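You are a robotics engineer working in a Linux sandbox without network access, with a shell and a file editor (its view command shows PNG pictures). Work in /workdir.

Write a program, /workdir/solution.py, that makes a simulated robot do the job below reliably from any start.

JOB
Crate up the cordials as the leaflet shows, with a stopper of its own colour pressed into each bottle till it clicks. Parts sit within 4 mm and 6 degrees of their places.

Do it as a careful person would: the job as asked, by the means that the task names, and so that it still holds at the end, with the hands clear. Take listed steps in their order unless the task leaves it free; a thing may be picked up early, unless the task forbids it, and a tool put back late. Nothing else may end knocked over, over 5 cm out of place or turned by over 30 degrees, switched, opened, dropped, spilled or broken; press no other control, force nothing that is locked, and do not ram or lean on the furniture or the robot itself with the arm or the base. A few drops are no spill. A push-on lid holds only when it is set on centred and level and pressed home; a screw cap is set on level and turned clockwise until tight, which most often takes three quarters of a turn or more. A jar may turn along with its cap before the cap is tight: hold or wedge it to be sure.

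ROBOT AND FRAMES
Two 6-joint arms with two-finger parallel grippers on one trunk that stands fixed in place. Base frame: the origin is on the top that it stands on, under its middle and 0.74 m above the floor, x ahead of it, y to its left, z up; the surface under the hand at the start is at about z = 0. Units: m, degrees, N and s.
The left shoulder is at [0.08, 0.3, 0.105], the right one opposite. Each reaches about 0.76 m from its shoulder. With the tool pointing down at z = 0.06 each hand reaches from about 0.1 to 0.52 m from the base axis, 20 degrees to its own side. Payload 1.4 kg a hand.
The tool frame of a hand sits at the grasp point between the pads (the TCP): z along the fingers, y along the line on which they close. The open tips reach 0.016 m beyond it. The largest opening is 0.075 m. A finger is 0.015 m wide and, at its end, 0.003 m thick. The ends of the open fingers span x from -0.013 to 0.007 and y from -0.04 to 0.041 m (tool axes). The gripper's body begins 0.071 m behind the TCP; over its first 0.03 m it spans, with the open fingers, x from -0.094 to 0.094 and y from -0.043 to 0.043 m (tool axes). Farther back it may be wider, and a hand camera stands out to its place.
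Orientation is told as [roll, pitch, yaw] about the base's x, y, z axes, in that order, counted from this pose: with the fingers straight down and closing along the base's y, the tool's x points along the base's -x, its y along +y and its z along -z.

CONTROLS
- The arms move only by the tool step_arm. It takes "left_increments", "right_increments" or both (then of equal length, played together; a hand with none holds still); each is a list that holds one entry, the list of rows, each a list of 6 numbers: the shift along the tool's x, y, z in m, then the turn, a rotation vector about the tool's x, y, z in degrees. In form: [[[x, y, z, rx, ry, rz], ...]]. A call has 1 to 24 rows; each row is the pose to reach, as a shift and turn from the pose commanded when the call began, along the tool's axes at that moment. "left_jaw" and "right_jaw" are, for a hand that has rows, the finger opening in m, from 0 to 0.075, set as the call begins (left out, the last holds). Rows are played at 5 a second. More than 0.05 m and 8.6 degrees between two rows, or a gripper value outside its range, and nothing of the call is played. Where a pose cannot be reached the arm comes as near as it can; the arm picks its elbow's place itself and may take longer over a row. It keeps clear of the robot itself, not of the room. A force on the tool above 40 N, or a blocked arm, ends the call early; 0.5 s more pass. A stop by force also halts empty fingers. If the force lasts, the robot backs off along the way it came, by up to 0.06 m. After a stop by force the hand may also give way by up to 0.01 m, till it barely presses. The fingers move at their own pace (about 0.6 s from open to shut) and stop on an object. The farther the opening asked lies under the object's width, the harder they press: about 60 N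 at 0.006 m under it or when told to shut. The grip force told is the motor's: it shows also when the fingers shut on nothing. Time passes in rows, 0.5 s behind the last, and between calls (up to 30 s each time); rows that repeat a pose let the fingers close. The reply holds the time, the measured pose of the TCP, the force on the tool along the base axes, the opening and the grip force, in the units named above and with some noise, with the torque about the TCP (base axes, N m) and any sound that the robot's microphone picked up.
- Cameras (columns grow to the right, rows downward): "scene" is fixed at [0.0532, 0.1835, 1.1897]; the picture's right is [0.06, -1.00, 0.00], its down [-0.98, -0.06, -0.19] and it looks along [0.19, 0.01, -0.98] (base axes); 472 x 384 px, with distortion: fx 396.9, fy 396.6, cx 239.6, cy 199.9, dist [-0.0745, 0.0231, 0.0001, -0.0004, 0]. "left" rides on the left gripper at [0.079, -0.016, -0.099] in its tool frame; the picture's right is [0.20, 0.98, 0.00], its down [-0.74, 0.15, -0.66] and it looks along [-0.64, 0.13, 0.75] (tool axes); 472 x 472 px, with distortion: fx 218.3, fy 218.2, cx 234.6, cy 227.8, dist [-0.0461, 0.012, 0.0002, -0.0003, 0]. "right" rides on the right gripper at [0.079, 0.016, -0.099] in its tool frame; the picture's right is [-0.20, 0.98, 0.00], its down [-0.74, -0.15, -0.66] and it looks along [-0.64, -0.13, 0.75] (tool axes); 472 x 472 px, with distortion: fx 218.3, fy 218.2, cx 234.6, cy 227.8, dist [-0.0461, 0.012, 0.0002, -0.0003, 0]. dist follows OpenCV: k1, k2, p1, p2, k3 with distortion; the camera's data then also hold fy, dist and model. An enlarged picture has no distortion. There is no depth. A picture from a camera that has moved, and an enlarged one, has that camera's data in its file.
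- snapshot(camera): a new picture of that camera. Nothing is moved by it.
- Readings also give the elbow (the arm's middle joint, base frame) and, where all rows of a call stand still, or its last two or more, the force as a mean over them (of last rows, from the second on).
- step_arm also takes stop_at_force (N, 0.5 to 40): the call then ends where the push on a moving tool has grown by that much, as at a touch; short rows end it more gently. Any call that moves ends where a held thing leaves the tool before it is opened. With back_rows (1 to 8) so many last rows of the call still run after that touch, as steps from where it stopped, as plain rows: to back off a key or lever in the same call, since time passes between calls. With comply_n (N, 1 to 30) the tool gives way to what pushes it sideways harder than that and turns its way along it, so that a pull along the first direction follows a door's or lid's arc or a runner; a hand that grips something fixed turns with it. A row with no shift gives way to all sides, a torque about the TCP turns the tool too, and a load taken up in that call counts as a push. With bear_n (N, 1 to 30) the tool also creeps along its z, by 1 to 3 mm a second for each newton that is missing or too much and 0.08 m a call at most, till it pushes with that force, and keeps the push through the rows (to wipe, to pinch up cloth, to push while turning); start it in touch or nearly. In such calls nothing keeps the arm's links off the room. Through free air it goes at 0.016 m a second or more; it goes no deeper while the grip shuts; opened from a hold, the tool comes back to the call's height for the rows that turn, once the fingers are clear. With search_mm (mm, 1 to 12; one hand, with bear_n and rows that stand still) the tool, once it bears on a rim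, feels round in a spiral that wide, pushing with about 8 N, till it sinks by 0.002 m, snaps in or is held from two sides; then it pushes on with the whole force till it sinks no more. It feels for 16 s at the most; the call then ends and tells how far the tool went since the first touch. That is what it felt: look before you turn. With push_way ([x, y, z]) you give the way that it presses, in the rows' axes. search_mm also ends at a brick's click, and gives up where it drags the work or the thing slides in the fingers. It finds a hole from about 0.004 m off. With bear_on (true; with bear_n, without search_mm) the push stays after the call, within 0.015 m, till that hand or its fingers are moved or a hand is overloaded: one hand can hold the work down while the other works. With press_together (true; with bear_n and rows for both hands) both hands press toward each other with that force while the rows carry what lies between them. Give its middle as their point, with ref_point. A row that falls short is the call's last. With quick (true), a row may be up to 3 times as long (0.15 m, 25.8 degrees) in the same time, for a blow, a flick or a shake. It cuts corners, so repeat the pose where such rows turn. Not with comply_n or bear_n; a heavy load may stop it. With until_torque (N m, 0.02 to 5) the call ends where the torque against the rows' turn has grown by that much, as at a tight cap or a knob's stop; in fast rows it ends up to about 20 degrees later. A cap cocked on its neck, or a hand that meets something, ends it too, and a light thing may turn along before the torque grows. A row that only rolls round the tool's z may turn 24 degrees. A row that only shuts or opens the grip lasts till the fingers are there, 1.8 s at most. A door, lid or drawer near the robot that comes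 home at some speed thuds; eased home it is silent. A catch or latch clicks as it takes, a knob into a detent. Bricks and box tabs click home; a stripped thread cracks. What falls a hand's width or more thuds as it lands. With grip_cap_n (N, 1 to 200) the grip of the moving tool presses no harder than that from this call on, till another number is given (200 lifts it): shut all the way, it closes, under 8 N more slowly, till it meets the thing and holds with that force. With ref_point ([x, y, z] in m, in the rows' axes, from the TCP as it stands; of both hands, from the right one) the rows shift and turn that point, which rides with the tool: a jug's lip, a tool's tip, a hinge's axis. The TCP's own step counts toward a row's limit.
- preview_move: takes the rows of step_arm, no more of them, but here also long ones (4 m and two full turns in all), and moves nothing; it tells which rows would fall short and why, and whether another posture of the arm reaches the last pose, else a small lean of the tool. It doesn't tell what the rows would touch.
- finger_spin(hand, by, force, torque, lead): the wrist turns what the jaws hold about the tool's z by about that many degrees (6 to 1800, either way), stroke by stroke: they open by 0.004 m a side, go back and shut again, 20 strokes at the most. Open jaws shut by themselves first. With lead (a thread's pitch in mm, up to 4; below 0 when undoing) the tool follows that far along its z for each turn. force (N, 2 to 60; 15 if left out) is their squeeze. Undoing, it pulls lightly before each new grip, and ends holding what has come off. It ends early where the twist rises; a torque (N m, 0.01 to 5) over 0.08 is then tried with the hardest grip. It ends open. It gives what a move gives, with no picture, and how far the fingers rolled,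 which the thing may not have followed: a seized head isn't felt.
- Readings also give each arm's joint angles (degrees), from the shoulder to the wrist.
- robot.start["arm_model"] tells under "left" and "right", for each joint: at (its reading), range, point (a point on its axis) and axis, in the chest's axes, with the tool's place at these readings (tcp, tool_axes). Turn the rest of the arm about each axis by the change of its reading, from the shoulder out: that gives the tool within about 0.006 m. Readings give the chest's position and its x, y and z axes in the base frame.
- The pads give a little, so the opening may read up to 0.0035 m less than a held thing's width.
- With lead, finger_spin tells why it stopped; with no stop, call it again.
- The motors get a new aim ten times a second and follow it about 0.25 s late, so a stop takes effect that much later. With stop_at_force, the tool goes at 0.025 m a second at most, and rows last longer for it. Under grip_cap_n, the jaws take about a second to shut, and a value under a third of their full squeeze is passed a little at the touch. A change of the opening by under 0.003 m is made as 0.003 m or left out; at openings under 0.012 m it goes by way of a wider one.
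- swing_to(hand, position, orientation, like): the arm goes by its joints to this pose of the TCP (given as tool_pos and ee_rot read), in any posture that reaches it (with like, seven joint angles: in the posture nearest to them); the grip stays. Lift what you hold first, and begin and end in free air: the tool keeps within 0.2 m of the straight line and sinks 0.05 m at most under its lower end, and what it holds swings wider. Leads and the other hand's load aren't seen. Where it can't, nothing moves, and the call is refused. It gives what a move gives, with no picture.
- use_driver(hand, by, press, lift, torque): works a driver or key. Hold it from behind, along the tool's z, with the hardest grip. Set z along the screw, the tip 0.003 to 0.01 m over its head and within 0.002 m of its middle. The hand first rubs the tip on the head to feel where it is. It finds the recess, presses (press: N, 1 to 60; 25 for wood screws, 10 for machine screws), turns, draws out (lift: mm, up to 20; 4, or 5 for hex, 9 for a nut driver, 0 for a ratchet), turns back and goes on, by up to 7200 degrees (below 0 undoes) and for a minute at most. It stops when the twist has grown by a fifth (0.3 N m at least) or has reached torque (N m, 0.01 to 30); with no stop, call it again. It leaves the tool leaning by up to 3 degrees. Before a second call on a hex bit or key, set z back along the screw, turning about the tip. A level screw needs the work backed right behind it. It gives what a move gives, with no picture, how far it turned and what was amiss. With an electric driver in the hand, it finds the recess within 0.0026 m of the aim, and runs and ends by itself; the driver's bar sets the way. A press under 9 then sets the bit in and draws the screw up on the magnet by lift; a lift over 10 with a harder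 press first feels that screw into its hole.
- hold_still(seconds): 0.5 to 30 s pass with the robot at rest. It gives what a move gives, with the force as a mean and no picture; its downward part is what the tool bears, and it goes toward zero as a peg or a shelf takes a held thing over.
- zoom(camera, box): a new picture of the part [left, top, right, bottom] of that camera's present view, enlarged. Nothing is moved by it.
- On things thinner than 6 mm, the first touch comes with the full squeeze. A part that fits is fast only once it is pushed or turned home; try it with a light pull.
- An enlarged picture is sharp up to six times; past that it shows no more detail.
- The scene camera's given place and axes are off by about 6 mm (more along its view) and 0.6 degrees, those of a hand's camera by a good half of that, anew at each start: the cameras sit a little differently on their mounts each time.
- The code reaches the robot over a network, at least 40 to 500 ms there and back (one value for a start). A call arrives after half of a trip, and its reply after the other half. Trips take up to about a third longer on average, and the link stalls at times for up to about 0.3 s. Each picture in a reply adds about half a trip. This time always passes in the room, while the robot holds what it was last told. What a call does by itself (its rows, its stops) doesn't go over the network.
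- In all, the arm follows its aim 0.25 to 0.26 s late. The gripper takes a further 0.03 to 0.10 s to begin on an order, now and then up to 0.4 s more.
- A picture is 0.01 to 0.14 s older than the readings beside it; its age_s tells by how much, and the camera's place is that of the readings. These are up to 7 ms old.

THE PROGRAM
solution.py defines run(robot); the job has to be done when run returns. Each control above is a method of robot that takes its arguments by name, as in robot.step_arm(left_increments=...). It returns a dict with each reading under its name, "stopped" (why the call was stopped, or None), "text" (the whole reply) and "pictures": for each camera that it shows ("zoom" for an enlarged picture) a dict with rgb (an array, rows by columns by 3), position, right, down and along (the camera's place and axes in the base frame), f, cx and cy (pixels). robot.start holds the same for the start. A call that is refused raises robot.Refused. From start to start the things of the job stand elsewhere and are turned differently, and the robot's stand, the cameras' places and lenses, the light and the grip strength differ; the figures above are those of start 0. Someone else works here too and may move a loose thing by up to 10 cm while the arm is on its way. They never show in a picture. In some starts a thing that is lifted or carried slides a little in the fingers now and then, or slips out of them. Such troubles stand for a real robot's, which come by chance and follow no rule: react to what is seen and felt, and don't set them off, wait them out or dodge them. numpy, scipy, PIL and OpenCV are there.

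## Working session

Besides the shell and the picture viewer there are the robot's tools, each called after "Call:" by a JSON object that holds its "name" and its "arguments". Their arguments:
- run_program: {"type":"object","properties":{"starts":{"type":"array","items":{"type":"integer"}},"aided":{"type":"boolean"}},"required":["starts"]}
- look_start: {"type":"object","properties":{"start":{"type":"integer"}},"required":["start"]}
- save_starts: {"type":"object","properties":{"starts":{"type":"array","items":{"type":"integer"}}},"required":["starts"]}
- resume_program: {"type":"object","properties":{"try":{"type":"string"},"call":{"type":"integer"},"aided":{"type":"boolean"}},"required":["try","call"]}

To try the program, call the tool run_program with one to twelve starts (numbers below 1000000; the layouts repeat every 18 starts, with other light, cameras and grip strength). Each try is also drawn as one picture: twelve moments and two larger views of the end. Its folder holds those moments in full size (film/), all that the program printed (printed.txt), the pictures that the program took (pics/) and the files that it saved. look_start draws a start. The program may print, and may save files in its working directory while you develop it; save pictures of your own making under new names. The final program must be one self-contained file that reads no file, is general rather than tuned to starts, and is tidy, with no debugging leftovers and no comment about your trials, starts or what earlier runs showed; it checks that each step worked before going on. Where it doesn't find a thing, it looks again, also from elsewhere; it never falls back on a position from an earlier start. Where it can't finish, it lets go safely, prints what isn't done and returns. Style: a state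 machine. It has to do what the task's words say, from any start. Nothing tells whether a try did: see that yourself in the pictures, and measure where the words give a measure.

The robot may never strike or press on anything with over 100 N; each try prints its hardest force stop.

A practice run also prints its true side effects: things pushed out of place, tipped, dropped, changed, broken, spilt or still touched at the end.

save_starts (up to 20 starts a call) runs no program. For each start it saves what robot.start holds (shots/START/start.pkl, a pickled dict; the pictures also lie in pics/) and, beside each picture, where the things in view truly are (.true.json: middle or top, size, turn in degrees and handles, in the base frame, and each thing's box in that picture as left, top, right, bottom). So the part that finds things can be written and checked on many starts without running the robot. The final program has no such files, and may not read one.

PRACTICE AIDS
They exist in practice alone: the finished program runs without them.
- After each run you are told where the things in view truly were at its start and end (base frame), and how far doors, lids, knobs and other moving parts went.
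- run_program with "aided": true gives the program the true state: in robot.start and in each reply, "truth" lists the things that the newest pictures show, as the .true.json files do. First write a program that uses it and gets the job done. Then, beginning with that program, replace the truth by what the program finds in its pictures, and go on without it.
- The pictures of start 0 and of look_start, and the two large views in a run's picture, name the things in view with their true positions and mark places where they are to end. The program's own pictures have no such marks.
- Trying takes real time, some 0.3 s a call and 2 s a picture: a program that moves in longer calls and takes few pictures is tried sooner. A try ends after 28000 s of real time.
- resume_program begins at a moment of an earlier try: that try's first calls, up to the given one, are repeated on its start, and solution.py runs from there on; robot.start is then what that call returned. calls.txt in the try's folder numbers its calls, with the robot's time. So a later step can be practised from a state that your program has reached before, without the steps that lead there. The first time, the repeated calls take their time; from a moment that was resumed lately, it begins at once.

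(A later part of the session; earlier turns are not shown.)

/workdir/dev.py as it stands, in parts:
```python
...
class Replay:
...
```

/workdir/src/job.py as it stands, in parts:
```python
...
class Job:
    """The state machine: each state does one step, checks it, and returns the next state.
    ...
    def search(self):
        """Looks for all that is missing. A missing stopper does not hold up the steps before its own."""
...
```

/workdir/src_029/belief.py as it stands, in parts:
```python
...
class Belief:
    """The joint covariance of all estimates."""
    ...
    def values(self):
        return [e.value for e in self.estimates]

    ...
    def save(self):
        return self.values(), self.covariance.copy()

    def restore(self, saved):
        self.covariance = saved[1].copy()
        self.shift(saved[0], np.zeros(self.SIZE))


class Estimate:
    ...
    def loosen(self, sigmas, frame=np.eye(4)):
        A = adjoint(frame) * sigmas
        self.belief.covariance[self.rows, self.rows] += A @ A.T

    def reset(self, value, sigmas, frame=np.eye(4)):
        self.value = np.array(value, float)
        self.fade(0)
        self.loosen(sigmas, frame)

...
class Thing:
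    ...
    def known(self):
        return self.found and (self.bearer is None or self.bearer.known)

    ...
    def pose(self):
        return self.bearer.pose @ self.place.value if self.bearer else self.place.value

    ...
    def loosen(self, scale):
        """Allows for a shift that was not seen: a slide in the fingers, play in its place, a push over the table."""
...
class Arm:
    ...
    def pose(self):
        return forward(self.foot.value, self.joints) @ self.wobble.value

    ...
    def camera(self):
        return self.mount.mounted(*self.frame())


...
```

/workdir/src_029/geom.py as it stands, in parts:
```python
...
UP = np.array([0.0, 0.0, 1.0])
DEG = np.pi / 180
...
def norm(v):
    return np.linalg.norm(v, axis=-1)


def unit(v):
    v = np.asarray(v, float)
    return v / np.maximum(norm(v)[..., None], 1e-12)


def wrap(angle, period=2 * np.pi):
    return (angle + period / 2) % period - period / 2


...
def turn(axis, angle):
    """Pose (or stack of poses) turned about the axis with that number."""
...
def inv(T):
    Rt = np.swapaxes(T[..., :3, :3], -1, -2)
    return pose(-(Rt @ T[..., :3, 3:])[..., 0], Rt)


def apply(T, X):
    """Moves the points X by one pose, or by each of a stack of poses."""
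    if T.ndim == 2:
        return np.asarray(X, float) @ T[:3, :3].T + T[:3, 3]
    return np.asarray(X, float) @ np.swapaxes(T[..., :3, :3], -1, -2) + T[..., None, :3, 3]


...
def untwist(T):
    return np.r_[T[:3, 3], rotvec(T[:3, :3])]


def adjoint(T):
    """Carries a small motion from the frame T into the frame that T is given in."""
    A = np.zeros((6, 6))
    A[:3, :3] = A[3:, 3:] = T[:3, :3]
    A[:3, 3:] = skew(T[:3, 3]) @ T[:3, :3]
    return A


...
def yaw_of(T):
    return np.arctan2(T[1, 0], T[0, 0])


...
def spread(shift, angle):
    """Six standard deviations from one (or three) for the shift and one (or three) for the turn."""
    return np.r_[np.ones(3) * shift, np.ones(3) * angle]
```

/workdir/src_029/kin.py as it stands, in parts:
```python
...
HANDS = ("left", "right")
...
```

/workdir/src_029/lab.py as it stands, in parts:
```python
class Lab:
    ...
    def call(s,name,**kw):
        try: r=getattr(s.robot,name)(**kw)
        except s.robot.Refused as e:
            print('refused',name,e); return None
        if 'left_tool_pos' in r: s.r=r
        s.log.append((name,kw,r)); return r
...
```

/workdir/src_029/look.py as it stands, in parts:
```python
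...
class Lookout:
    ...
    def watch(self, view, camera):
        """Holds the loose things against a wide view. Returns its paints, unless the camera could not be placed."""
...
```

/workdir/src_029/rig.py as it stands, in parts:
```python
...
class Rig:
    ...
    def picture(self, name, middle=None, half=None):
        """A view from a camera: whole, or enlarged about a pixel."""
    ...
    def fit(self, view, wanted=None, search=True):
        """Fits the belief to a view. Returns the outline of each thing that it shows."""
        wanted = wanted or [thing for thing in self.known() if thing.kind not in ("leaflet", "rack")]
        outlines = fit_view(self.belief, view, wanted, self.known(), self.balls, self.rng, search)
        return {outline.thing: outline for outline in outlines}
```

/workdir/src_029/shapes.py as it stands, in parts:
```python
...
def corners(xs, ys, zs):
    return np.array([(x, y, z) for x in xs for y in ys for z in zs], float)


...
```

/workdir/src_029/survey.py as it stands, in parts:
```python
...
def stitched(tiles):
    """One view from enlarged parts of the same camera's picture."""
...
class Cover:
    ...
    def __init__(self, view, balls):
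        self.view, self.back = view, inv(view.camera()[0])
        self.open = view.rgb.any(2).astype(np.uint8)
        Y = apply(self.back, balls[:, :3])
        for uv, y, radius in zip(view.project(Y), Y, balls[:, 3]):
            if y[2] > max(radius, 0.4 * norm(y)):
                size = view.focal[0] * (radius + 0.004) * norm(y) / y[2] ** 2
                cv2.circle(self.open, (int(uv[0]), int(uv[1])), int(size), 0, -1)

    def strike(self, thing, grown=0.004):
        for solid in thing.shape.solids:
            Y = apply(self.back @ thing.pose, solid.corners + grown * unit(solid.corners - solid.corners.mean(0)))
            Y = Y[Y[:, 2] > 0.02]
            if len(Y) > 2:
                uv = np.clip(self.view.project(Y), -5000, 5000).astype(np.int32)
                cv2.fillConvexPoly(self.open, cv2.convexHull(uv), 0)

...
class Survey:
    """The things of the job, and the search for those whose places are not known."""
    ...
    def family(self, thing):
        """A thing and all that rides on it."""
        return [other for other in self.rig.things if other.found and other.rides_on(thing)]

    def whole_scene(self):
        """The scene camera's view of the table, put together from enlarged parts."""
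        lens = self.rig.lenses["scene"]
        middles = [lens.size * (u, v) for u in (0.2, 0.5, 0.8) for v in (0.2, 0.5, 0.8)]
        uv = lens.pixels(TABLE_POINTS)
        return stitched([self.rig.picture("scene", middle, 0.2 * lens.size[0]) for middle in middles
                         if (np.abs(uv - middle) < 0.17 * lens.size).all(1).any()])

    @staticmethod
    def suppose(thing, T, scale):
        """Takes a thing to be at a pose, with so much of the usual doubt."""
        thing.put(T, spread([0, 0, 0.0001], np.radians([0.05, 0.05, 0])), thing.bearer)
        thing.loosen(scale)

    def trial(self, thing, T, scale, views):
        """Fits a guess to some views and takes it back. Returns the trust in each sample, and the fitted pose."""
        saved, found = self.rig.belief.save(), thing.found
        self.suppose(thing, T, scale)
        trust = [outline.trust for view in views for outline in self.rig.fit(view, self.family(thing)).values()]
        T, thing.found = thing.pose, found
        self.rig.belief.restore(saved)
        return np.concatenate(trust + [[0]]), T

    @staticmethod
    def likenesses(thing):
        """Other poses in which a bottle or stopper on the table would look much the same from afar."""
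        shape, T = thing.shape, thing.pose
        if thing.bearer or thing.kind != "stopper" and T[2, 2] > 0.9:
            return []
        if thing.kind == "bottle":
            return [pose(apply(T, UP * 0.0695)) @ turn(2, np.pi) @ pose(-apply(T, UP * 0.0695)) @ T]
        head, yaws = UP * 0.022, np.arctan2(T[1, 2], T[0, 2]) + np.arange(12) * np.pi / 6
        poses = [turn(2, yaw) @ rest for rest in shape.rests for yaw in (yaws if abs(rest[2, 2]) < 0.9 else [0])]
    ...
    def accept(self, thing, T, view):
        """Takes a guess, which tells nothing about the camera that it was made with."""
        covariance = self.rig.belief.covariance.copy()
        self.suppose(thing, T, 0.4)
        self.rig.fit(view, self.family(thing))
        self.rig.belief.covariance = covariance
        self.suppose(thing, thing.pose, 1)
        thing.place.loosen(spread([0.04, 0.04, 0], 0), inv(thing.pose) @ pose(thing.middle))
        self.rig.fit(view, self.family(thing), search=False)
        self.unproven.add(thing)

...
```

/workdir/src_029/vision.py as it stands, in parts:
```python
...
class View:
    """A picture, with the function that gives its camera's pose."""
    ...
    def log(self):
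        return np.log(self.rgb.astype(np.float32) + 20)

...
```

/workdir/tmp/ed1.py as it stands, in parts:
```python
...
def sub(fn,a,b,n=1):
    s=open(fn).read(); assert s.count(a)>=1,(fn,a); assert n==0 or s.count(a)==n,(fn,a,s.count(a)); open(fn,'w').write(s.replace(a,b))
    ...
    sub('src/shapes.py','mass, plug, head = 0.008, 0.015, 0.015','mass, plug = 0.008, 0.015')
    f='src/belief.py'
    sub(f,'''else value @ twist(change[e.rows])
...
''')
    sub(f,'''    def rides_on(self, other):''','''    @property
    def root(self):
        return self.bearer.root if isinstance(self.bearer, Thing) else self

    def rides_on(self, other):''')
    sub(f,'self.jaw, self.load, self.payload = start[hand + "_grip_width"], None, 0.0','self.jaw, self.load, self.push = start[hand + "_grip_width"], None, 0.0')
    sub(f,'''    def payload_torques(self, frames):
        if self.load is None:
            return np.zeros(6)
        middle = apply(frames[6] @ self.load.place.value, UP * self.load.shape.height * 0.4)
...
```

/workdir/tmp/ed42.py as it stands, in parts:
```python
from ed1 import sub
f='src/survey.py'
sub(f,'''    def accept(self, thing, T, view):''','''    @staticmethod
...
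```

```bash
cd /workdir; cat src/geom.py | sed -n 1,140p | grep -n "^def \|^[A-Z]" ; cat tmp/trace.py | cut -c1-200 | head -90
```

```text
3:Things are found by their colours and edges. Their outlines are then fitted to every picture, which also tells the
17:UP = np.array([0.0, 0.0, 1.0])
18:DEG = np.pi / 180
19:TOOL_DOWN = np.diag([-1.0, 1.0, -1.0])
22:def norm(v):
26:def unit(v):
31:def wrap(angle, period=2 * np.pi):
35:def skew(v):
39:def rot(v):
44:def rotvec(R):
52:def pose(p=(0, 0, 0), R=np.eye(3)):
60:def turn(axis, angle):
72:def flat_pose(x, y, yaw=0.0, z=0.0):
76:def lifted(T, height):
80:def inv(T):
85:def apply(T, X):
92:def twist(x):
97:def untwist(T):
101:def adjoint(T):
109:def orthonormal(R):
114:def yaw_of(T):
118:def tilt_of(T):
122:def from_rpy(rpy):
127:def to_rpy(R):
133:def tool_pose(p, heading, lean):
138:def spread(shift, angle):


# ---- dev trace
import functools as _ft, pickle as _pk, os as _os
np.set_printoptions(precision=1, suppress=True, linewidth=220)
_log = open('log.txt', 'w'); _S = {'t': 0, 'truth': [], 'job': None, 'n': 0, 'pic': 0, 'seen': {}, 'stop': None}; _marks = []; _verd = []
def note(*a): print('%4d %4.0fs' % (_S['n'], _S['t']), *a, file=_log, flush=True)
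_FL = dict(purple='plum', yellow='apple', pink='rhubarb', plum='plum', apple='apple', rhubarb='rhubarb')
def _tname(x):
    n = x['name'].split(); return n[-1] if n[-1] in ('crate', 'rack', 'block', 'leaflet') else x['name'] if n[-1] == 'divider' else _FL.get(n[0], '') + ' ' + n[-1]
def _near(t):
    xs = [x for x in _S['truth'] if _tname(x) == t.name]
    return min(xs, key=lambda x: norm(x['centre'] - t.middle)) if xs and t.known else None
def _err(t):
    x = _near(t); return '' if x is None else 'err%s tilt %.1f/%.0f' % ((t.middle - x['centre']) * 1e3, tilt_of(t.pose) / DEG, x.get('tilt', -1))
def _wrap(cls, name, after):
    f = getattr(cls, name)
    @_ft.wraps(f)
    def g(self, *a, **k):
        r = f(self, *a, **k); after(self, r, *a, **k); return r
    setattr(cls, name, g)
def _cam(rig, view): return next(n for n, l in rig.lenses.items() if l.camera == view.camera)
def _call(rig, r, name, **k):
    _S['n'] += 1; _S['t'] = r.get('time_s', _S['t']); _S['pic'] += len(r.get('pictures', {})); _S['force'] = {h: r.get(h + '_ft_force') for h in HANDS}
    if r.get('pictures') and 'truth' in r:
        _S['truth'] = r['truth']['things'] if isinstance(r['truth'], dict) else r['truth']
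        for x in _S['truth']:
            old = _S['seen'].setdefault(x['name'], []); c = np.array(x['centre']); held = any(a.load and a.load.name == _tname(x) for a in rig.arms.values()) or _S['job'].leg and _S['job'].leg.thing.n
            if all(norm(c - o) > 0.007 for o in old):
                if _S['t'] > 100 and not held: note('TRUTH NEW', x['name'], c * 1e3, x.get('yaw'), x.get('tilt'))
                old.append(c)
    if r.get('stopped'): note('STOPPED', r['stopped'][:150])
    for l in r['text'].splitlines():
        if any(w in l for w in ('sound', 'click', 'thud', 'heard', 'reach')): note('TEXT', l[:150])
_wrap(Rig, 'call', _call)
def _fit(rig, r, view, wanted=None, search=True):
    j = _S['job']; cam = _cam(rig, view)
    if wanted: return
    _marks.append((_S['n'], cam, {t.name + str(k): (o.uv, o.trust) for k, (t, o) in enumerate(r.items()) if hasattr(o, 'trust')}))
    if j.leg and view.focal[0] not in (rig.lenses[cam].focal[0],):
        ts = [j.leg.thing] + ([j.leg.target.bearer] if j.leg.target.bearer and j.leg.arm.load else [])
        s = ' | '.join('%s n%d s%.2f %s' % (t.kind, len(r[t].edge), r[t].support, _err(t)) for t in ts if t in r)
        if j.leg.arm.load: s += ' miss %s' % (j.leg.arm.miss(j.setting_pose(), j.key_points()).mean(0) * 1e3)
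        note('  fit', cam, s)
    else: note('  fit', cam, ' '.join('%.2f' % o.support for o in r.values()))
_wrap(Rig, 'fit', _fit)
def _verdict(l, r, thing, outlines, paints):
    o = outlines.get(thing); x = _near(thing); a = paints.agreement(thing, l.rig.known(), l.rig.balls()) if thing.flavour else (0, 0)
    _verd.append(dict(n=_S['n'], state=_S['state'], cam=_cam(l.rig, paints.view), f=paints.view.focal[0], name=thing.name, v=r, seen=a[0], match=a[1], ne=len(o.edge) if o else 0, sup=o.support if o el
    if r < 0: note('  NEG', thing.name, _cam(l.rig, paints.view), 'seen %.2f match %.2f' % a, 'n%d s%.2f' % (_verd[-1]['ne'], _verd[-1]['sup']), _err(thing))
_wrap(Lookout, 'verdict', _verdict)
_wrap(Lookout, 'better_pose', lambda l, r, t, *a: r is not None and note('  BETTER', t.name, untwist(inv(t.pose) @ r) * np.repeat([1e3, 1 / DEG], 3), _err(t)))
_wrap(Survey, 'accept', lambda s, r, t, T, view: note('  FOUND', t.name, _cam(s.rig, view), t.middle * 1e3, _err(t)))
_wrap(Survey, 'lose', lambda s, r, t: note('  LOST', t.name, t.middle * 1e3))
def _glide(arm, r, T, *a, **k):
    j = _S['job']; P = j.key_points() if arm.load else np.zeros((1, 3))
    note('    glide', arm.hand[0], 'miss', arm.miss(T, P).mean(0) * 1e3, 'h %.1f' % (j.height() * 1e3) if arm.load else '', 'push %.1f' % arm.push, 'F', np.round(_S['force'][arm.hand]), 'jaw %.1f' % (
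_wrap(Drive, 'glide', _glide)
_wrap(Pilot, 'go', lambda p, r, arm, q, *a, **k: note('   go', arm.hand, (q / DEG).round(), 'miss', arm.miss(forward(arm.foot.value, q), np.zeros((1, 3)))[0] * 1e3))
def _state(name):
    f = getattr(Job, name)
    @_ft.wraps(f)
    def g(self, *a):
        _S['job'] = self; l = self.leg; _S['state'] = name
        note(name.upper(), *([l.thing.name, l.thing.middle * 1e3, l.arm.hand, 'lean %.0f' % (np.arctan2(l.hold.tool[0, 2], -l.hold.tool[2, 2]) / DEG), l.hold.point * 1e3, 'price %.1f' % l.price, 'to',
        if name == 'choose' and not self.legs:
            for t in self.rig.things: note('  THING', t.name, t.middle * 1e3 if t.known else 'MISSING', _err(t), 'unproven' * (t in self.survey.unproven))
            for a_ in self.rig.arms.values(): note('   zero', a_.zero.value / DEG, 'mount', untwist(inv(a_.nominal_mount) @ a_.mount.value) * np.repeat([1e3, 1 / DEG], 3), 'sd', np.sqrt(np.diag(self.r
        if name in ('choose', 'recover', 'search'):
            robot, self.rig.robot = self.rig.robot, None; _os.makedirs('ck', exist_ok=True)
            try: _pk.dump((name, _dump(self)), open('ck/%04d.pkl' % _S['n'], 'wb'))
            except Exception as e: note('ck failed', repr(e))
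            self.rig.robot = robot
        if _S['stop'] and _S['stop'](self, name): return None
        try: return f(self, *a)
        except Trouble as e: note('TROUBLE', e); raise
    setattr(Job, name, g)
class _P(_pk.Pickler):
    def persistent_id(s, o): return o.__name__ if isinstance(o, type) and globals().get(o.__name__) is o and o.__module__ == Job.__module__ else None
class _U(_pk.Unpickler):
    def persistent_load(s, n): return globals()[n]
def _dump(job):
    import io, zlib; b = io.BytesIO(); rgb = {n: l.rgb for n, l in job.rig.lenses.items()}
    for l in job.rig.lenses.values(): l.rgb = None
    try: _P(b, 4).dump(job)
    finally:
        for n, l in job.rig.lenses.items(): l.rgb = rgb[n]
    return zlib.compress(b.getvalue(), 1)
def _load(fn):
    import io, zlib; name, b = _pk.load(open(fn, 'rb')); return name, _U(io.BytesIO(zlib.decompress(b))).load()
```

```bash
cd /workdir; cat > tmp/boot.py <<'EOF'
from ck import *
import time
FL=dict(purple='plum',yellow='apple',pink='rhubarb',plum='plum',apple='apple',rhubarb='rhubarb')
def tname(x):
    n=x['name'].split(); return n[-1] if n[-1] in ('crate','rack','block','leaflet') else x['name'] if n[-1]=='divider' else FL.get(n[0],'')+' '+n[-1]
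def truth_of(R,upto):
    out=[]
    for n,kw,r in R.log[:upto]:
        if isinstance(r,dict) and 'truth' in r:
            T=r['truth']['things'] if isinstance(r['truth'],dict) else r['truth']
            for x in T:
                if all(y['name']!=x['name'] or norm(np.array(y['centre'])-x['centre'])>0.005 for y in out): out.append(x)
    return out
def errs(j,truth):
    E={}
    for t in j.rig.known():
        xs=[x for x in truth if tname(x)==t.name]
        if xs: E[t]=min((t.middle-x['centre'] for x in xs),key=norm)*1e3
    return E
def brief(j,truth):
    E=errs(j,truth); e=np.array(list(E.values())+[np.zeros(3)]*(not E)); c=j.crate
    sd=np.sqrt(np.linalg.eigvalsh(j.rig.belief.covariance[c.place.rows,c.place.rows][:3,:3]).max())*1e3
    return 'med %s max %.0f sd %.0f bad %s miss %s'%(np.median(e,0)[:2].round(),norm(e).max(),sd,[t.name for t,x in E.items() if norm(x-np.median(e,0))>(25 if sd>8 else 8)],[t.name for t in j.rig.things if not t.found])
def boot(run,verbose=0,most=60):
    R=Replay(run); j=Job(R); rig=j.rig; truth=truth_of(R,most); j.lookout.check=lambda t:None
    k=0; tiles=[]; out=[]; scenes=0; hands={'left':'','right':''}
    ends=[int(l.split()[0]) for l in open(R.dir+'/log.txt') if ' CHOOSE' in l]; end=min(ends+[most,len(R.log)-1])
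    while k<end:
        k+=1; n,kw,r=R.log[k]; R.k=k-1
        if isinstance(r,str): continue
        tile=n=='zoom' and kw['camera']=='scene' and abs(kw['box'][2]-kw['box'][0]-0.4*rig.lenses['scene'].size[0])<1.5
        if tile: tiles.append(View(rig.call('zoom',camera='scene')['pictures']['zoom'],rig.lenses['scene'].camera)); continue
        if tiles:
            t0=time.time(); j.survey.search(j.lookout.watch(stitched(tiles),'scene')); tiles=[]; scenes+=1
            if scenes==1 or verbose: out.append('  scene@%d %.0fs %s'%(k,time.time()-t0,brief(j,truth)))
            if verbose>1: print({t.name+str(i):e.round() for i,(t,e) in enumerate(errs(j,truth).items())})
            R.k=k-1
        if n in('step_arm','swing_to'): rig.call(n)
        elif n=='snapshot' and kw['camera'] in HANDS:
            h=kw['camera']; f=j.lookout.fixes[h]; p=j.lookout.watch(rig.picture(h),h); hands[h]+='+' if j.lookout.fixes[h]>f else '-'
            if p and any(not t.found for t in rig.things): j.survey.search(p)
            if verbose: out.append('  %s@%d %s %s'%(h,k,hands[h][-1],brief(j,truth)))
    C=rig.scene.value
    print(run,'cam z %.2f along %.2f'%(C[2,3],C[2,2]),hands); print('\n'.join(out)); print('  end  ',brief(j,truth),flush=True)
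    return j
if __name__=='__main__':
    v=int(([a[2:] for a in sys.argv[1:] if a[:2]=='v=']+[0])[0])
    for run in sys.argv[1:]:
        if run[:2]!='v=': boot(run,v)
EOF
(time ./py tmp/boot.py 029_start101 029_start99 029_start96) 2>&1 | cut -c1-250 & (./py tmp/boot.py 029_start103 029_start102 029_start98 2>&1 | cut -c1-250); wait
```

```text
029_start101 cam z 0.38 along -0.30 {'left': '----------', 'right': '-------'}
  scene@13 6s med [  19. -125.] max 174 sd 8 bad ['short divider', 'plum bottle', 'rhubarb bottle'] miss ['plum stopper', 'plum stopper', 'apple stopper', 'apple stopper', 'rhubarb stopper', 'rhubarb stopper']
  end   med [  19. -109.] max 159 sd 7 bad ['short divider', 'plum bottle', 'rhubarb bottle'] miss ['plum stopper', 'rhubarb stopper']
029_start99 cam z 1.12 along -0.53 {'left': '+++++++', 'right': '+++++++'}
  scene@15 5s med [40. -0.] max 253 sd 10 bad ['short divider', 'apple stopper'] miss ['leaflet', 'plum bottle', 'apple bottle', 'apple bottle', 'rhubarb bottle']
  end   med [17. -5.] max 233 sd 3 bad ['apple stopper'] miss ['leaflet']
029_start96 cam z 1.14 along -0.96 {'left': '+++++++', 'right': '+++++++'}
  scene@17 5s med [-4.  9.] max 12 sd 6 bad [] miss []
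  end   med [-0.  4.] max 5 sd 4 bad [] miss []

real	0m39.014s
user	0m37.969s
sys	0m0.632s
029_start103 cam z 0.39 along -0.26 {'left': '+++++++', 'right': '+-'}
  scene@13 6s med [-17. -39.] max 448 sd 0 bad ['plum stopper', 'apple stopper', 'apple stopper'] miss ['leaflet', 'crate', 'rack', 'plum bottle', 'rhubarb bottle']
  end   med [  4. -14.] max 484 sd 4 bad ['plum bottle', 'plum stopper', 'apple stopper', 'apple stopper'] miss ['leaflet']
029_start102 cam z 1.45 along -0.95 {'left': '+++++++', 'right': '+++++++'}
  scene@16 5s med [-8.  8.] max 117 sd 6 bad ['long divider', 'short divider'] miss []
  end   med [13. 10.] max 102 sd 3 bad ['long divider', 'short divider', 'short divider'] miss []
029_start98 cam z 0.85 along -0.71 {'left': '+++++++', 'right': '+++++'}
  scene@16 6s med [8. 5.] max 12 sd 8 bad [] miss ['leaflet', 'plum bottle', 'rhubarb bottle']
  end   med [3. 1.] max 5 sd 4 bad [] miss ['leaflet']
```

```bash
cd /workdir; cat > tmp/e1.py <<'EOF'
from ed1 import sub
f='src/belief.py'
sub(f,'''    def reset(self, value, sigmas, frame=np.eye(4)):''','''    def tie(self, jacobian):
        """Adds to this error a part that follows from the filter's other errors."""
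        A = np.eye(Belief.SIZE)
        A[self.rows] += jacobian
        self.belief.covariance = A @ self.belief.covariance @ A.T

    def reset(self, value, sigmas, frame=np.eye(4)):''')
f='src/survey.py'
sub(f,'''    def trial(self, thing, T, scale, views):
        """Fits a guess to some views and takes it back. Returns the trust in each sample, and the fitted pose."""
        saved, found = self.rig.belief.save(), thing.found
        self.suppose(thing, T, scale)
''','''    @staticmethod
    def tie_to_camera(thing, view):
        """A thing that is known from one view alone is off along with its camera, the more so the flatter the ray."""
        (C, jacobian), about = view.camera(), pose(thing.middle)
        ray, follow = thing.middle - C[:3, 3], np.diag([1, 1, 1, 0, 0, 1.0])
        follow[:3, :3] -= np.outer(ray, UP) / ray[2]
        thing.place.tie(adjoint(inv(thing.pose) @ about) @ follow @ adjoint(inv(about)) @ jacobian)
        along = inv(thing.pose) @ about @ turn(2, np.arctan2(ray[1], ray[0]))
        thing.place.loosen(spread([0.002 * norm(ray[:2]) / ray[2], 0, 0], 0), along)

    def trial(self, thing, T, scale, views):
        """Fits a guess to some views and takes it back. Returns the trust in each sample, and the fitted pose."""
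        saved, found = self.rig.belief.save(), thing.found
        self.suppose(thing, T, scale)
        if not found:
            self.tie_to_camera(thing, views[0])
''')
sub(f,'''        """Takes a guess, which tells nothing about the camera that it was made with."""
        covariance = self.rig.belief.covariance.copy()
        self.suppose(thing, T, 0.4)
        self.rig.fit(view, self.family(thing))
        self.rig.belief.covariance = covariance
        self.suppose(thing, thing.pose, 1)
        thing.place.loosen(spread([0.04, 0.04, 0], 0), inv(thing.pose) @ pose(thing.middle))
        self.rig.fit(view, self.family(thing), search=False)
''','''        """Takes a guess from a view, till other views bear it out or gainsay it."""
        self.suppose(thing, T, 0.4)
        self.tie_to_camera(thing, view)
        self.rig.fit(view, self.family(thing))
''')
EOF
./py tmp/e1.py; (./py tmp/boot.py 029_start101 029_start99 029_start96 2>&1 | cut -c1-250 > tmp/o1) & (./py tmp/boot.py 029_start103 029_start102 029_start98 2>&1 | cut -c1-250); wait; cat tmp/o1
```

```text
029_start103 cam z 0.39 along -0.26 {'left': '+++++++', 'right': '++'}
  scene@13 5s med [-3. -3.] max 231 sd 0 bad ['plum stopper'] miss ['leaflet', 'crate', 'rack', 'plum bottle', 'rhubarb bottle', 'apple stopper', 'apple stopper']
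  end   med [-2. -2.] max 234 sd 5 bad ['plum stopper'] miss ['leaflet']
029_start102 cam z 1.45 along -0.95 {'left': '+++++++', 'right': '+++++++'}
  scene@16 5s med [-14.   7.] max 151 sd 9 bad ['plum stopper'] miss ['rack', 'block', 'plum bottle', 'plum bottle', 'apple bottle', 'plum stopper', 'apple stopper', 'rhubarb stopper', 'rhubarb stopper']
  end   med [19. -4.] max 135 sd 4 bad ['plum bottle', 'plum stopper', 'apple stopper', 'apple stopper', 'rhubarb stopper'] miss []
029_start98 cam z 0.85 along -0.71 {'left': '+++++++', 'right': '+++++'}
  scene@16 5s med [2. 0.] max 5 sd 11 bad [] miss ['leaflet', 'plum bottle', 'rhubarb bottle']
  end   med [2. 9.] max 11 sd 4 bad [] miss ['leaflet']
029_start101 cam z 0.37 along -0.30 {'left': '-+++++++++', 'right': '+++++++'}
  scene@13 6s med [  9. -14.] max 143 sd 11 bad ['crate', 'apple bottle', 'rhubarb bottle', 'rhubarb stopper'] miss ['apple bottle', 'plum stopper', 'rhubarb stopper']
  end   med [ 4. -9.] max 130 sd 4 bad ['crate', 'apple bottle', 'rhubarb bottle', 'apple stopper', 'rhubarb stopper'] miss []
029_start99 cam z 1.12 along -0.53 {'left': '+++++++', 'right': '+++++++'}
  scene@15 5s med [10.  2.] max 350 sd 17 bad ['apple stopper'] miss ['leaflet', 'plum bottle', 'apple bottle', 'apple bottle', 'rhubarb bottle']
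  end   med [-1.  1.] max 343 sd 4 bad ['apple stopper', 'apple stopper'] miss ['leaflet']
029_start96 cam z 1.13 along -0.96 {'left': '+++++++', 'right': '+++++++'}
  scene@17 5s med [ 1. -1.] max 21 sd 7 bad ['crate', 'plum bottle'] miss []
  end   med [4. 2.] max 18 sd 4 bad ['crate', 'plum bottle'] miss []
```

```bash
cd /workdir; cat > tmp/boot2.py <<'EOF'
from boot import *
import boot as B
f=Survey.accept
def g(s,t,T,v):
    c0=s.rig.scene.value.copy(); f(s,t,T,v); E=errs(type('J',(),{'rig':s.rig}),TR)
    o=s.rig.belief.save(); fit=s.rig.fit(v,[t],False); s.rig.belief.restore(o)
    print('   accept',t.name,'moved',((t.pose-T)[:2,3]*1e3).round(),'%.0f deg'%(wrap(yaw_of(t.pose)-yaw_of(T))/DEG),'err',E.get(t,np.zeros(3)).round(),'sup %.2f'%(fit[t].support if t in fit else 0),'cam',(untwist(inv(c0)@s.rig.scene.value)*np.repeat([1e3,1/DEG],3)).round(1))
Survey.accept=g
for run in sys.argv[1:]:
    TR=truth_of(Replay(run),60); boot(run,0,18)
EOF
./py tmp/boot2.py 029_start102 029_start96 | cut -c1-200
```

```text
   accept leaflet moved [25.  1.] 1 deg err [0. 0. 0.] sup 0.97 cam [ 0.   0.7  5.2  0.8  0.5 -0.1]
   accept crate moved [ 17. -16.] 0 deg err [  0. -10.  -0.] sup 0.57 cam [ 0.5 -0.8 -6.3  0.2  0.7 -0.2]
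   accept rhubarb bottle moved [0. 0.] 0 deg err [-14.   7.  -1.] sup 0.13 cam [0. 0. 0. 0. 0. 0.]
   accept rhubarb bottle moved [0. 0.] 0 deg err [-13.   7.  -1.] sup 0.25 cam [0. 0. 0. 0. 0. 0.]
   accept apple bottle moved [0. 0.] 0 deg err [-14.   7.  -1.] sup 0.19 cam [0. 0. 0. 0. 0. 0.]
   accept apple stopper moved [0. 0.] 0 deg err [-19.   8.  -0.] sup 0.09 cam [0. 0. 0. 0. 0. 0.]
   accept plum stopper moved [0. 0.] 0 deg err [-102. -111.   -0.] sup 0.01 cam [0. 0. 0. 0. 0. 0.]
   accept block moved [-2.  1.] 0 deg err [0. 0. 0.] sup 0.52 cam [-0. -0. -0. -0. -0. -0.]
   accept plum bottle moved [0. 7.] -0 deg err [  2. -14.  -1.] sup 0.37 cam [-0.   0.1 -0.1 -0.   0.   0. ]
   accept apple bottle moved [ 0. -3.] -0 deg err [ 4. -9. -0.] sup 0.40 cam [ 0.1 -0.  -0.1 -0.   0.   0. ]
   accept rhubarb stopper moved [1. 0.] -0 deg err [ 2. -7. -0.] sup 0.46 cam [ 0. -0. -0.  0.  0.  0.]
   accept plum stopper moved [ 0. -5.] 0 deg err [  3. -11.  -0.] sup 0.48 cam [-0.  0. -0. -0. -0. -0.]
   accept apple stopper moved [ -2. -13.] 0 deg err [  0. -16.  -0.] sup 0.50 cam [ 0. -0.  0.  0. -0. -0.]
   accept rhubarb stopper moved [ 2. -1.] -180 deg err [ -1. -34.   0.] sup 0.46 cam [ 0.  0. -0. -0.  0.  0.]
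029_start102 cam z 1.45 along -0.95 {'left': '+', 'right': ''}
  scene@16 5s med [-14.   7.] max 151 sd 9 bad ['plum stopper'] miss ['rack', 'block', 'plum bottle', 'plum bottle', 'apple bottle', 'plum stopper', 'apple stopper', 'rhubarb stopper', 'rhubarb stoppe
  end   med [-0. -8.] max 146 sd 7 bad ['apple bottle', 'rhubarb bottle', 'rhubarb bottle', 'plum stopper', 'apple stopper', 'apple stopper', 'rhubarb stopper'] miss ['rack', 'plum bottle']
   accept leaflet moved [  6. -14.] -0 deg err [0. 0. 0.] sup 0.93 cam [ 0.  -0.4 -3.2  0.4  0.6 -0.2]
   accept crate moved [6. 8.] 0 deg err [-1. 17.  0.] sup 0.53 cam [ 0.3  0.3  3.4  0.  -0.4  0.1]
   accept rack moved [ 5. -5.] 1 deg err [0. 0. 0.] sup 0.82 cam [ 0.3  0.  -1.6 -0.   0.1 -0. ]
   accept block moved [  4. -12.] -0 deg err [-1. -2. -0.] sup 0.82 cam [-0.1 -0.4 -1.8 -0.   0.2 -0.1]
   accept plum bottle moved [-3.  6.] -0 deg err [-13.  15.  -1.] sup 0.43 cam [-0.   0.1  1.   0.1 -0.   0. ]
   accept rhubarb bottle moved [ 3. -7.] 0 deg err [-5.  2. -0.] sup 0.46 cam [-0.   0.   0.2 -0.  -0.1  0. ]
   accept plum bottle moved [ 2. -7.] 0 deg err [-6. -1. -1.] sup 0.35 cam [-0.  -0.   0.1  0.1 -0.  -0. ]
   accept apple bottle moved [ 9. -6.] -0 deg err [-1.  6. -0.] sup 0.50 cam [-0.   0.   0.3  0.1  0.  -0. ]
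   accept apple bottle moved [ 6. -6.] -0 deg err [-3.  4. -0.] sup 0.47 cam [ 0.   0.   0.1 -0.  -0.   0. ]
   accept rhubarb bottle moved [ 6. -8.] -0 deg err [ 1.  1. -0.] sup 0.59 cam [-0.  -0.1 -0.6 -0.1  0.  -0. ]
   accept apple stopper moved [ 6. -9.] 0 deg err [ 1. -3. -0.] sup 0.62 cam [-0.  0.  0.  0. -0. -0.]
   accept plum stopper moved [  8. -10.] -0 deg err [ 4. -3. -0.] sup 0.83 cam [-0. -0.  0.  0.  0. -0.]
   accept rhubarb stopper moved [  8. -11.] 0 deg err [ 1. -2. -0.] sup 0.69 cam [ 0.  0.  0. -0. -0.  0.]
   accept apple stopper moved [ 7. -9.] 0 deg err [ 2. -1. -0.] sup 0.47 cam [ 0.  0.  0.  0. -0.  0.]
   accept rhubarb stopper moved [  8. -11.] 0 deg err [ 0. -4. -0.] sup 0.72 cam [ 0.  0.  0. -0. -0. -0.]
   accept plum stopper moved [  6. -10.] 0 deg err [ 2.  0. -0.] sup 0.78 cam [ 0. -0. -0. -0. -0. -0.]
029_start96 cam z 1.13 along -0.96 {'left': '', 'right': ''}
  scene@17 5s med [ 1. -1.] max 21 sd 7 bad ['crate', 'plum bottle'] miss []
  end   med [ 1. -1.] max 21 sd 7 bad ['crate', 'plum bottle'] miss []
```

```bash
cd /workdir; cat > tmp/e1.py <<'EOF'
from ed1 import sub
f='src/survey.py'
sub(f,'''        self.view, self.back = view, inv(view.camera()[0])
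        self.open = view.rgb.any(2).astype(np.uint8)
''','''        self.view, self.open = view, view.rgb.any(2).astype(np.uint8)
''')
sub(f,'''    def strike(self, thing, grown=0.004):
        for solid in thing.shape.solids:
            Y = apply(self.back @ thing.pose, solid.corners + grown * unit(solid.corners - solid.corners.mean(0)))
''','''    @property
    def back(self):
        """From the base frame to the camera's, as that is believed to stand by now."""
        return inv(self.view.camera()[0])

    def strike(self, thing, grown=0.004):
        for solid in thing.shape.solids:
            Y = apply(self.back @ thing.pose, solid.corners + grown * unit(solid.corners - solid.corners.mean(0)))
''')
EOF
./py tmp/e1.py; ./py tmp/boot2.py 029_start102 029_start96 | cut -c1-200 > tmp/o1 & ./py tmp/boot2.py 029_start101 029_start103 | cut -c1-200; wait; cat tmp/o1
```

```text
   accept leaflet moved [-1. 23.] 0 deg err [0. 0. 0.] sup 0.66 cam [-0.3  2.6  2.1 -0.1 -0.3  0.5]
   accept crate moved [-7.  2.] 1 deg err [  0. -19.  -0.] sup 0.68 cam [ 0.1 -6.9 -6.7 -0.5  0.1 -0.4]
   accept rack moved [-0. -9.] -3 deg err [0. 0. 0.] sup 0.22 cam [-0.1 -1.3  3.  -0.1 -0.   0.1]
   accept block moved [-2.  2.] 0 deg err [ -1. -11.   0.] sup 0.64 cam [ 0.4 -2.5 -1.6 -0.2 -0.   0. ]
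   accept rhubarb bottle moved [ -3. -15.] -0 deg err [ -4. -16.  -0.] sup 0.63 cam [0.4 0.2 1.4 0.  0.  0.1]
   accept plum bottle moved [-6. 18.] -0 deg err [  8. -23.  -0.] sup 0.53 cam [-0.1 -0.8  1.  -0.   0.  -0. ]
   accept apple bottle moved [-3. 19.] -0 deg err [  1. -19.  -0.] sup 0.55 cam [ 0.1 -0.1  0.3 -0.   0.   0. ]
   accept rhubarb bottle moved [  2. -21.] 0 deg err [  3. -20.  -0.] sup 0.67 cam [-0.1 -0.2  0.2 -0.  -0.  -0. ]
   accept apple bottle moved [  8. -13.] -0 deg err [  8. -24.  -0.] sup 0.52 cam [-0.2 -0.6  0.5 -0.   0.  -0. ]
   accept plum stopper moved [ 1. -3.] 0 deg err [  7. -12.  -0.] sup 0.71 cam [-0.  -0.1  0.  -0.   0.  -0. ]
   accept apple stopper moved [  0. -13.] -0 deg err [ -4. -12.  -0.] sup 0.70 cam [0.  0.1 0.  0.  0.  0. ]
   accept apple stopper moved [ -0. -15.] 0 deg err [ -1. -12.  -0.] sup 0.73 cam [-0. -0.  0.  0. -0. -0.]
   accept rhubarb stopper moved [ 0. -3.] -0 deg err [ -4. -12.  -0.] sup 0.70 cam [-0. -0. -0. -0.  0. -0.]
   accept plum stopper moved [16. -0.] -173 deg err [ 4. 73. -0.] sup 0.45 cam [-0.9 -2.1  7.1  0.  -0.3 -0.1]
   accept plum bottle moved [ 9. -6.] 0 deg err [ 20. -19.  -0.] sup 0.48 cam [-0.  -0.1 -0.2 -0.  -0.  -0. ]
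   accept rhubarb stopper moved [-1. -1.] 0 deg err [ 24. -17.  -0.] sup 0.53 cam [ 0. -0.  0. -0.  0.  0.]
029_start101 cam z 0.37 along -0.30 {'left': '-+', 'right': ''}
  scene@13 6s med [ 10. -24.] max 73 sd 11 bad ['plum stopper'] miss ['plum bottle', 'rhubarb stopper']
  end   med [ 17. -14.] max 83 sd 8 bad ['apple bottle', 'plum stopper', 'plum stopper', 'apple stopper'] miss []
   accept block moved [ 7. 14.] 1 deg err [-4. -3.  0.] sup 0.74 cam [ 0.  -2.7 -2.2  0.2  0.1 -0.2]
   accept apple bottle moved [1. 4.] -0 deg err [-4. -3. -1.] sup 0.48 cam [-0.  -2.  -1.5 -0.1 -0.1  0.2]
   accept plum bottle moved [ -5. -10.] -0 deg err [-1. -2. -1.] sup 0.48 cam [ 0.1  1.   0.9  0.1  0.  -0.1]
   accept apple bottle moved [6. 5.] -0 deg err [ 0. -3. -1.] sup 0.50 cam [ 0.1 -0.   0.1  0.   0.  -0. ]
   accept rhubarb bottle moved [-2. -2.] -0 deg err [-0. -2. -0.] sup 0.69 cam [ 0.  -0.1 -0.1 -0.  -0.   0.1]
   accept rhubarb stopper moved [ 5. 15.] -0 deg err [-4. -3. -0.] sup 0.64 cam [-0.  -0.1 -0.  -0.   0.   0. ]
   accept plum stopper moved [1. 0.] -0 deg err [-3. -2. -0.] sup 0.75 cam [-0. -0. -0. -0. -0.  0.]
   accept rhubarb stopper moved [3. 6.] 0 deg err [-2.  0. -0.] sup 0.50 cam [-0. -0. -0. -0. -0. -0.]
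   accept plum stopper moved [5. 6.] 0 deg err [216.  89.  -0.] sup 0.58 cam [-0.  0.  0.  0. -0. -0.]
   accept apple stopper moved [ 2. 14.] -1 deg err [ 7. -3. -2.] sup 0.33 cam [-0.5 -0.  -0.  -0.  -0.1 -0. ]
   accept apple stopper moved [ 7. 12.] -0 deg err [427. 138.  -0.] sup 0.57 cam [-0. -0. -0. -0.  0. -0.]
   accept crate moved [-1.  1.] -1 deg err [ 7.  3. -0.] sup 0.85 cam [-0.2 -0.2  0.9  0.  -0.  -0. ]
   accept plum bottle moved [-0. -0.] 0 deg err [10.  1. -1.] sup 0.43 cam [ 0.1 -0.1  0.3  0.   0.   0. ]
   accept rhubarb bottle moved [-8. -4.] -0 deg err [ 5.  3. -0.] sup 0.65 cam [ 0.2  0.1 -0.6 -0.   0.   0. ]
029_start103 cam z 0.39 along -0.26 {'left': '+', 'right': ''}
  scene@13 5s med [-3. -2.] max 448 sd 0 bad ['plum stopper', 'apple stopper', 'apple stopper'] miss ['leaflet', 'crate', 'rack', 'plum bottle', 'rhubarb bottle']
  end   med [7. 2.] max 464 sd 8 bad ['plum stopper', 'apple stopper', 'apple stopper'] miss ['leaflet', 'rack']
   accept leaflet moved [25.  1.] 1 deg err [0. 0. 0.] sup 0.97 cam [ 0.   0.7  5.2  0.8  0.5 -0.1]
   accept crate moved [ 0. -4.] 0 deg err [ 7. -1. -0.] sup 0.85 cam [ 0.1 -0.5 -4.8 -0.1  0.2 -0.1]
   accept rack moved [0. 0.] -1 deg err [0. 0. 0.] sup 0.90 cam [ 0. -0.  0.  0. -0.  0.]
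   accept block moved [-0. -0.] 1 deg err [0. 0. 0.] sup 0.70 cam [ 0.  -0.1 -0.6 -0.   0.  -0. ]
   accept rhubarb bottle moved [-6.  2.] 0 deg err [ 5.  2. -1.] sup 0.62 cam [ 0.   0.  -0.2 -0.1 -0.1  0. ]
   accept plum bottle moved [-6.  1.] 0 deg err [ 4.  3. -1.] sup 0.44 cam [-0.   0.   0.1  0.  -0.   0. ]
   accept apple bottle moved [-7.  3.] -0 deg err [ 5.  3. -1.] sup 0.52 cam [ 0.  -0.  -0.2 -0.  -0.   0. ]
   accept rhubarb bottle moved [-5.  1.] -0 deg err [ 3.  4. -1.] sup 0.51 cam [ 0.  -0.  -0.5 -0.1 -0.1  0. ]
   accept apple bottle moved [-2.  0.] 0 deg err [ 2.  3. -1.] sup 0.49 cam [-0.   0.   0.2  0.   0.  -0. ]
   accept plum bottle moved [-4.  0.] 0 deg err [ 4.  2. -1.] sup 0.46 cam [-0.  0. -0.  0.  0. -0.]
   accept rhubarb stopper moved [ 0. -0.] -0 deg err [ 6.  2. -0.] sup 0.61 cam [ 0.  0.  0.  0. -0.  0.]
   accept apple stopper moved [4. 0.] -0 deg err [ 6.  4. -0.] sup 0.41 cam [ 0. -0. -0. -0. -0.  0.]
   accept rhubarb stopper moved [ 0. -0.] -0 deg err [ 3.  2. -0.] sup 0.51 cam [ 0.  0.  0.  0. -0.  0.]
   accept plum stopper moved [-0. -1.] -0 deg err [ 5.  2. -1.] sup 0.77 cam [-0. -0. -0. -0. -0. -0.]
   accept apple stopper moved [-6.  3.] 4 deg err [ 8.  2. -2.] sup 0.46 cam [-1.3 -0.8  0.3  0.  -0.  -0.1]
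   accept plum stopper moved [-1. -0.] -1 deg err [16.  7.  2.] sup 0.53 cam [ 0.   0.8 -0.3  0.  -0.  -0. ]
029_start102 cam z 1.45 along -0.95 {'left': '+', 'right': ''}
  scene@16 5s med [4. 5.] max 102 sd 8 bad ['long divider', 'short divider', 'plum stopper'] miss []
  end   med [7. 9.] max 102 sd 5 bad ['long divider', 'short divider', 'plum stopper'] miss []
   accept leaflet moved [  6. -14.] -0 deg err [0. 0. 0.] sup 0.93 cam [ 0.  -0.4 -3.2  0.4  0.6 -0.2]
   accept crate moved [-1. -5.] 0 deg err [ -2. -11.  -0.] sup 0.90 cam [ 0.1 -0.2 -2.4 -0.   0.2 -0.1]
   accept rack moved [-0.  4.] 1 deg err [0. 0. 0.] sup 0.86 cam [-0.  -0.3 -0.7 -0.  -0.   0. ]
   accept block moved [ 0. -1.] -1 deg err [-2. -9.  0.] sup 0.83 cam [-0.  -0.   0.2  0.  -0.   0. ]
   accept plum bottle moved [1. 3.] 0 deg err [ -5. -11.  -1.] sup 0.52 cam [ 0. -0. -0.  0. -0.  0.]
   accept plum bottle moved [-3.  1.] 0 deg err [ -2. -12.  -1.] sup 0.55 cam [ 0.  -0.  -0.2 -0.   0.  -0. ]
   accept rhubarb bottle moved [-2.  1.] -0 deg err [ -4. -10.  -1.] sup 0.66 cam [ 0.  -0.  -0.2 -0.  -0.   0. ]
   accept apple bottle moved [1. 3.] 0 deg err [-6. -7. -1.] sup 0.49 cam [ 0.  -0.  -0.2 -0.  -0.   0. ]
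   accept apple bottle moved [-1.  3.] 0 deg err [-5. -8. -1.] sup 0.60 cam [ 0.  -0.  -0.1 -0.  -0.   0. ]
   accept rhubarb bottle moved [-1.  4.] -0 deg err [-4. -6. -1.] sup 0.56 cam [ 0.  -0.  -0.3 -0.1 -0.   0. ]
   accept apple stopper moved [ 1. -4.] 0 deg err [  1. -15.  -0.] sup 0.65 cam [ 0.  0. -0. -0. -0. -0.]
   accept plum stopper moved [-1.  1.] 0 deg err [-0. -9. -1.] sup 0.85 cam [-0. -0. -0. -0.  0. -0.]
   accept rhubarb stopper moved [0. 0.] -0 deg err [ -3. -10.  -0.] sup 0.66 cam [ 0.  0.  0. -0. -0.  0.]
   accept apple stopper moved [2. 3.] 0 deg err [-2. -7. -1.] sup 0.67 cam [-0. -0. -0.  0.  0. -0.]
   accept rhubarb stopper moved [-1. -0.] -0 deg err [ -4. -12.  -1.] sup 0.71 cam [ 0.  0.  0.  0. -0.  0.]
   accept plum stopper moved [-1.  1.] 0 deg err [-3. -7. -1.] sup 0.82 cam [ 0. -0. -0. -0. -0.  0.]
029_start96 cam z 1.13 along -0.96 {'left': '', 'right': ''}
  scene@17 5s med [-3. -9.] max 15 sd 7 bad [] miss []
  end   med [-3. -9.] max 15 sd 7 bad [] miss []
```

```bash
cd /workdir; R1=$(ls -d runs/025_* | xargs -n1 basename); R2=$(ls -d runs/029_* | xargs -n1 basename); (./py tmp/boot.py $R1 > tmp/bA1 2>&1) & ./py tmp/boot.py $R2 > tmp/bA2 2>&1; wait; cat > tmp/short.sh <<'EOF'
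cat "$@" | sed -e "s/ stopper/S/g; s/ bottle/B/g; s/rhubarb/r/g; s/plum/p/g; s/apple/a/g; s/'//g; s/ divider/D/g; s/, / /g; s/cam z//; s/_start/_/; s/left: //; s/right: //; s/  */ /g" | paste - - - | cut -c1-260
EOF
sh tmp/short.sh tmp/bA1 tmp/bA2
```

```text
025_84 1.47 along -0.97 {+++++++ +++++++}	 scene@16 5s med [ 4. -8.] max 11 sd 7 bad [] miss []	 end med [15. -5.] max 19 sd 4 bad [] miss []
025_85 1.46 along -0.93 {+++++++ +++++++}	 scene@17 5s med [-2. -3.] max 4 sd 9 bad [] miss []	 end med [-7. -4.] max 13 sd 5 bad [aB] miss []
025_86 1.43 along -0.92 {+++++++ +++++++}	 scene@17 5s med [ 2. -13.] max 15 sd 9 bad [] miss []	 end med [5. 3.] max 12 sd 5 bad [] miss []
025_87 0.98 along -0.62 {+++++++ +++++++}	 scene@16 4s med [ 4. -7.] max 15 sd 14 bad [] miss [block aB rS]	 end med [ 4. -5.] max 28 sd 4 bad [aB pS] miss []
025_88 1.09 along -0.94 {+++++++ +++++++}	 scene@16 4s med [-2. -6.] max 8 sd 7 bad [] miss []	 end med [-4. -4.] max 8 sd 4 bad [aB] miss []
025_89 1.42 along -0.97 {+++++++ +++++++}	 scene@17 5s med [10. -7.] max 14 sd 9 bad [] miss [pB]	 end med [ 4. -6.] max 10 sd 6 bad [] miss []
025_90 1.18 along -0.97 {+++++++ +++++++}	 scene@17 5s med [-4. 1.] max 9 sd 8 bad [] miss []	 end med [-5. 1.] max 10 sd 5 bad [] miss []
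025_91 1.06 along -0.66 {+++++++ +++++++}	 scene@16 5s med [11. 10.] max 16 sd 15 bad [] miss [block aB rS]	 end med [-9. 0.] max 11 sd 5 bad [] miss []
025_92 1.18 along -0.97 {+++++++ +++++++}	 scene@18 5s med [ 5. -6.] max 10 sd 8 bad [] miss []	 end med [ 3. -2.] max 6 sd 4 bad [] miss []
025_93 1.05 along -0.93 {+++++++ +++++++}	 scene@16 5s med [ 3. -6.] max 13 sd 7 bad [aS] miss []	 end med [-2. -1.] max 14 sd 4 bad [aS] miss []
025_94 1.11 along -0.90 {+++++++ +++++++}	 scene@17 5s med [ 1. -1.] max 4 sd 8 bad [] miss [aS]	 end med [ 2. 12.] max 18 sd 4 bad [longD shortD shortD pS aS rS] miss []
025_95 1.15 along -0.98 {+++++++ +++++++}	 scene@17 5s med [ 6. -0.] max 9 sd 7 bad [] miss []	 end med [-7. -2.] max 13 sd 4 bad [] miss []
029_100 1.08 along -0.96 {+++++++ +++++++}	 scene@16 5s med [ 2. -4.] max 7 sd 7 bad [] miss []	 end med [-5. 2.] max 12 sd 4 bad [] miss []
029_101 0.37 along -0.30 {-+++++++++ +++++++}	 scene@13 5s med [ 9. -23.] max 73 sd 11 bad [pS] miss [pB rS]	 end med [ 9. -7.] max 85 sd 4 bad [aB pS] miss []
029_102 1.45 along -0.95 {+++++++ +++++++}	 scene@16 5s med [4. 5.] max 102 sd 8 bad [longD shortD pS] miss []	 end med [17. 5.] max 95 sd 3 bad [longD shortD pS] miss []
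029_103 0.39 along -0.26 {+++++++ ++}	 scene@13 4s med [-3. -2.] max 448 sd 0 bad [pS aS aS] miss [leaflet crate rack pB rB]	 end med [2. 5.] max 462 sd 4 bad [pS aS aS] miss [leaflet]
029_104 1.15 along -0.95 {+++++++ +++++++}	 scene@17 5s med [ 4. -4.] max 17 sd 8 bad [pS] miss []	 end med [8. 4.] max 16 sd 4 bad [longD pS] miss []
029_105 0.96 along -0.76 {+++++++ +++++++}	 scene@16 5s med [ 2. -0.] max 6 sd 11 bad [] miss [block pB aS rS]	 end med [ 4. 11.] max 16 sd 3 bad [] miss []
029_106 1.07 along -0.92 {+++++++ +++++++}	 scene@16 5s med [14. 0.] max 18 sd 7 bad [] miss []	 end med [-1. -1.] max 5 sd 4 bad [] miss []
029_107 1.03 along -0.93 {+++++++ +++++++}	 scene@17 5s med [ 6. -8.] max 14 sd 9 bad [] miss []	 end med [ 5. -7.] max 12 sd 5 bad [] miss []
029_96 1.13 along -0.96 {+++++++ +++++++}	 scene@17 4s med [-3. -8.] max 15 sd 7 bad [] miss []	 end med [ 2. -3.] max 9 sd 4 bad [] miss []
029_97 1.44 along -0.92 {+++++++ +++++++}	 scene@18 4s med [ 2. -14.] max 20 sd 9 bad [] miss [aB]	 end med [ 4. -4.] max 17 sd 4 bad [rS] miss []
029_98 0.85 along -0.71 {+++++++ +++++}	 scene@16 5s med [ 4. -0.] max 6 sd 11 bad [] miss [leaflet pB rB]	 end med [ 1. -3.] max 6 sd 5 bad [] miss [leaflet]
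029_99 1.12 along -0.53 {+++++++ +++++++}	 scene@15 4s med [8. 0.] max 236 sd 17 bad [aS] miss [leaflet pB aB aB rB]	 end med [-2. -1.] max 229 sd 4 bad [aS aS] miss [leaflet]
```

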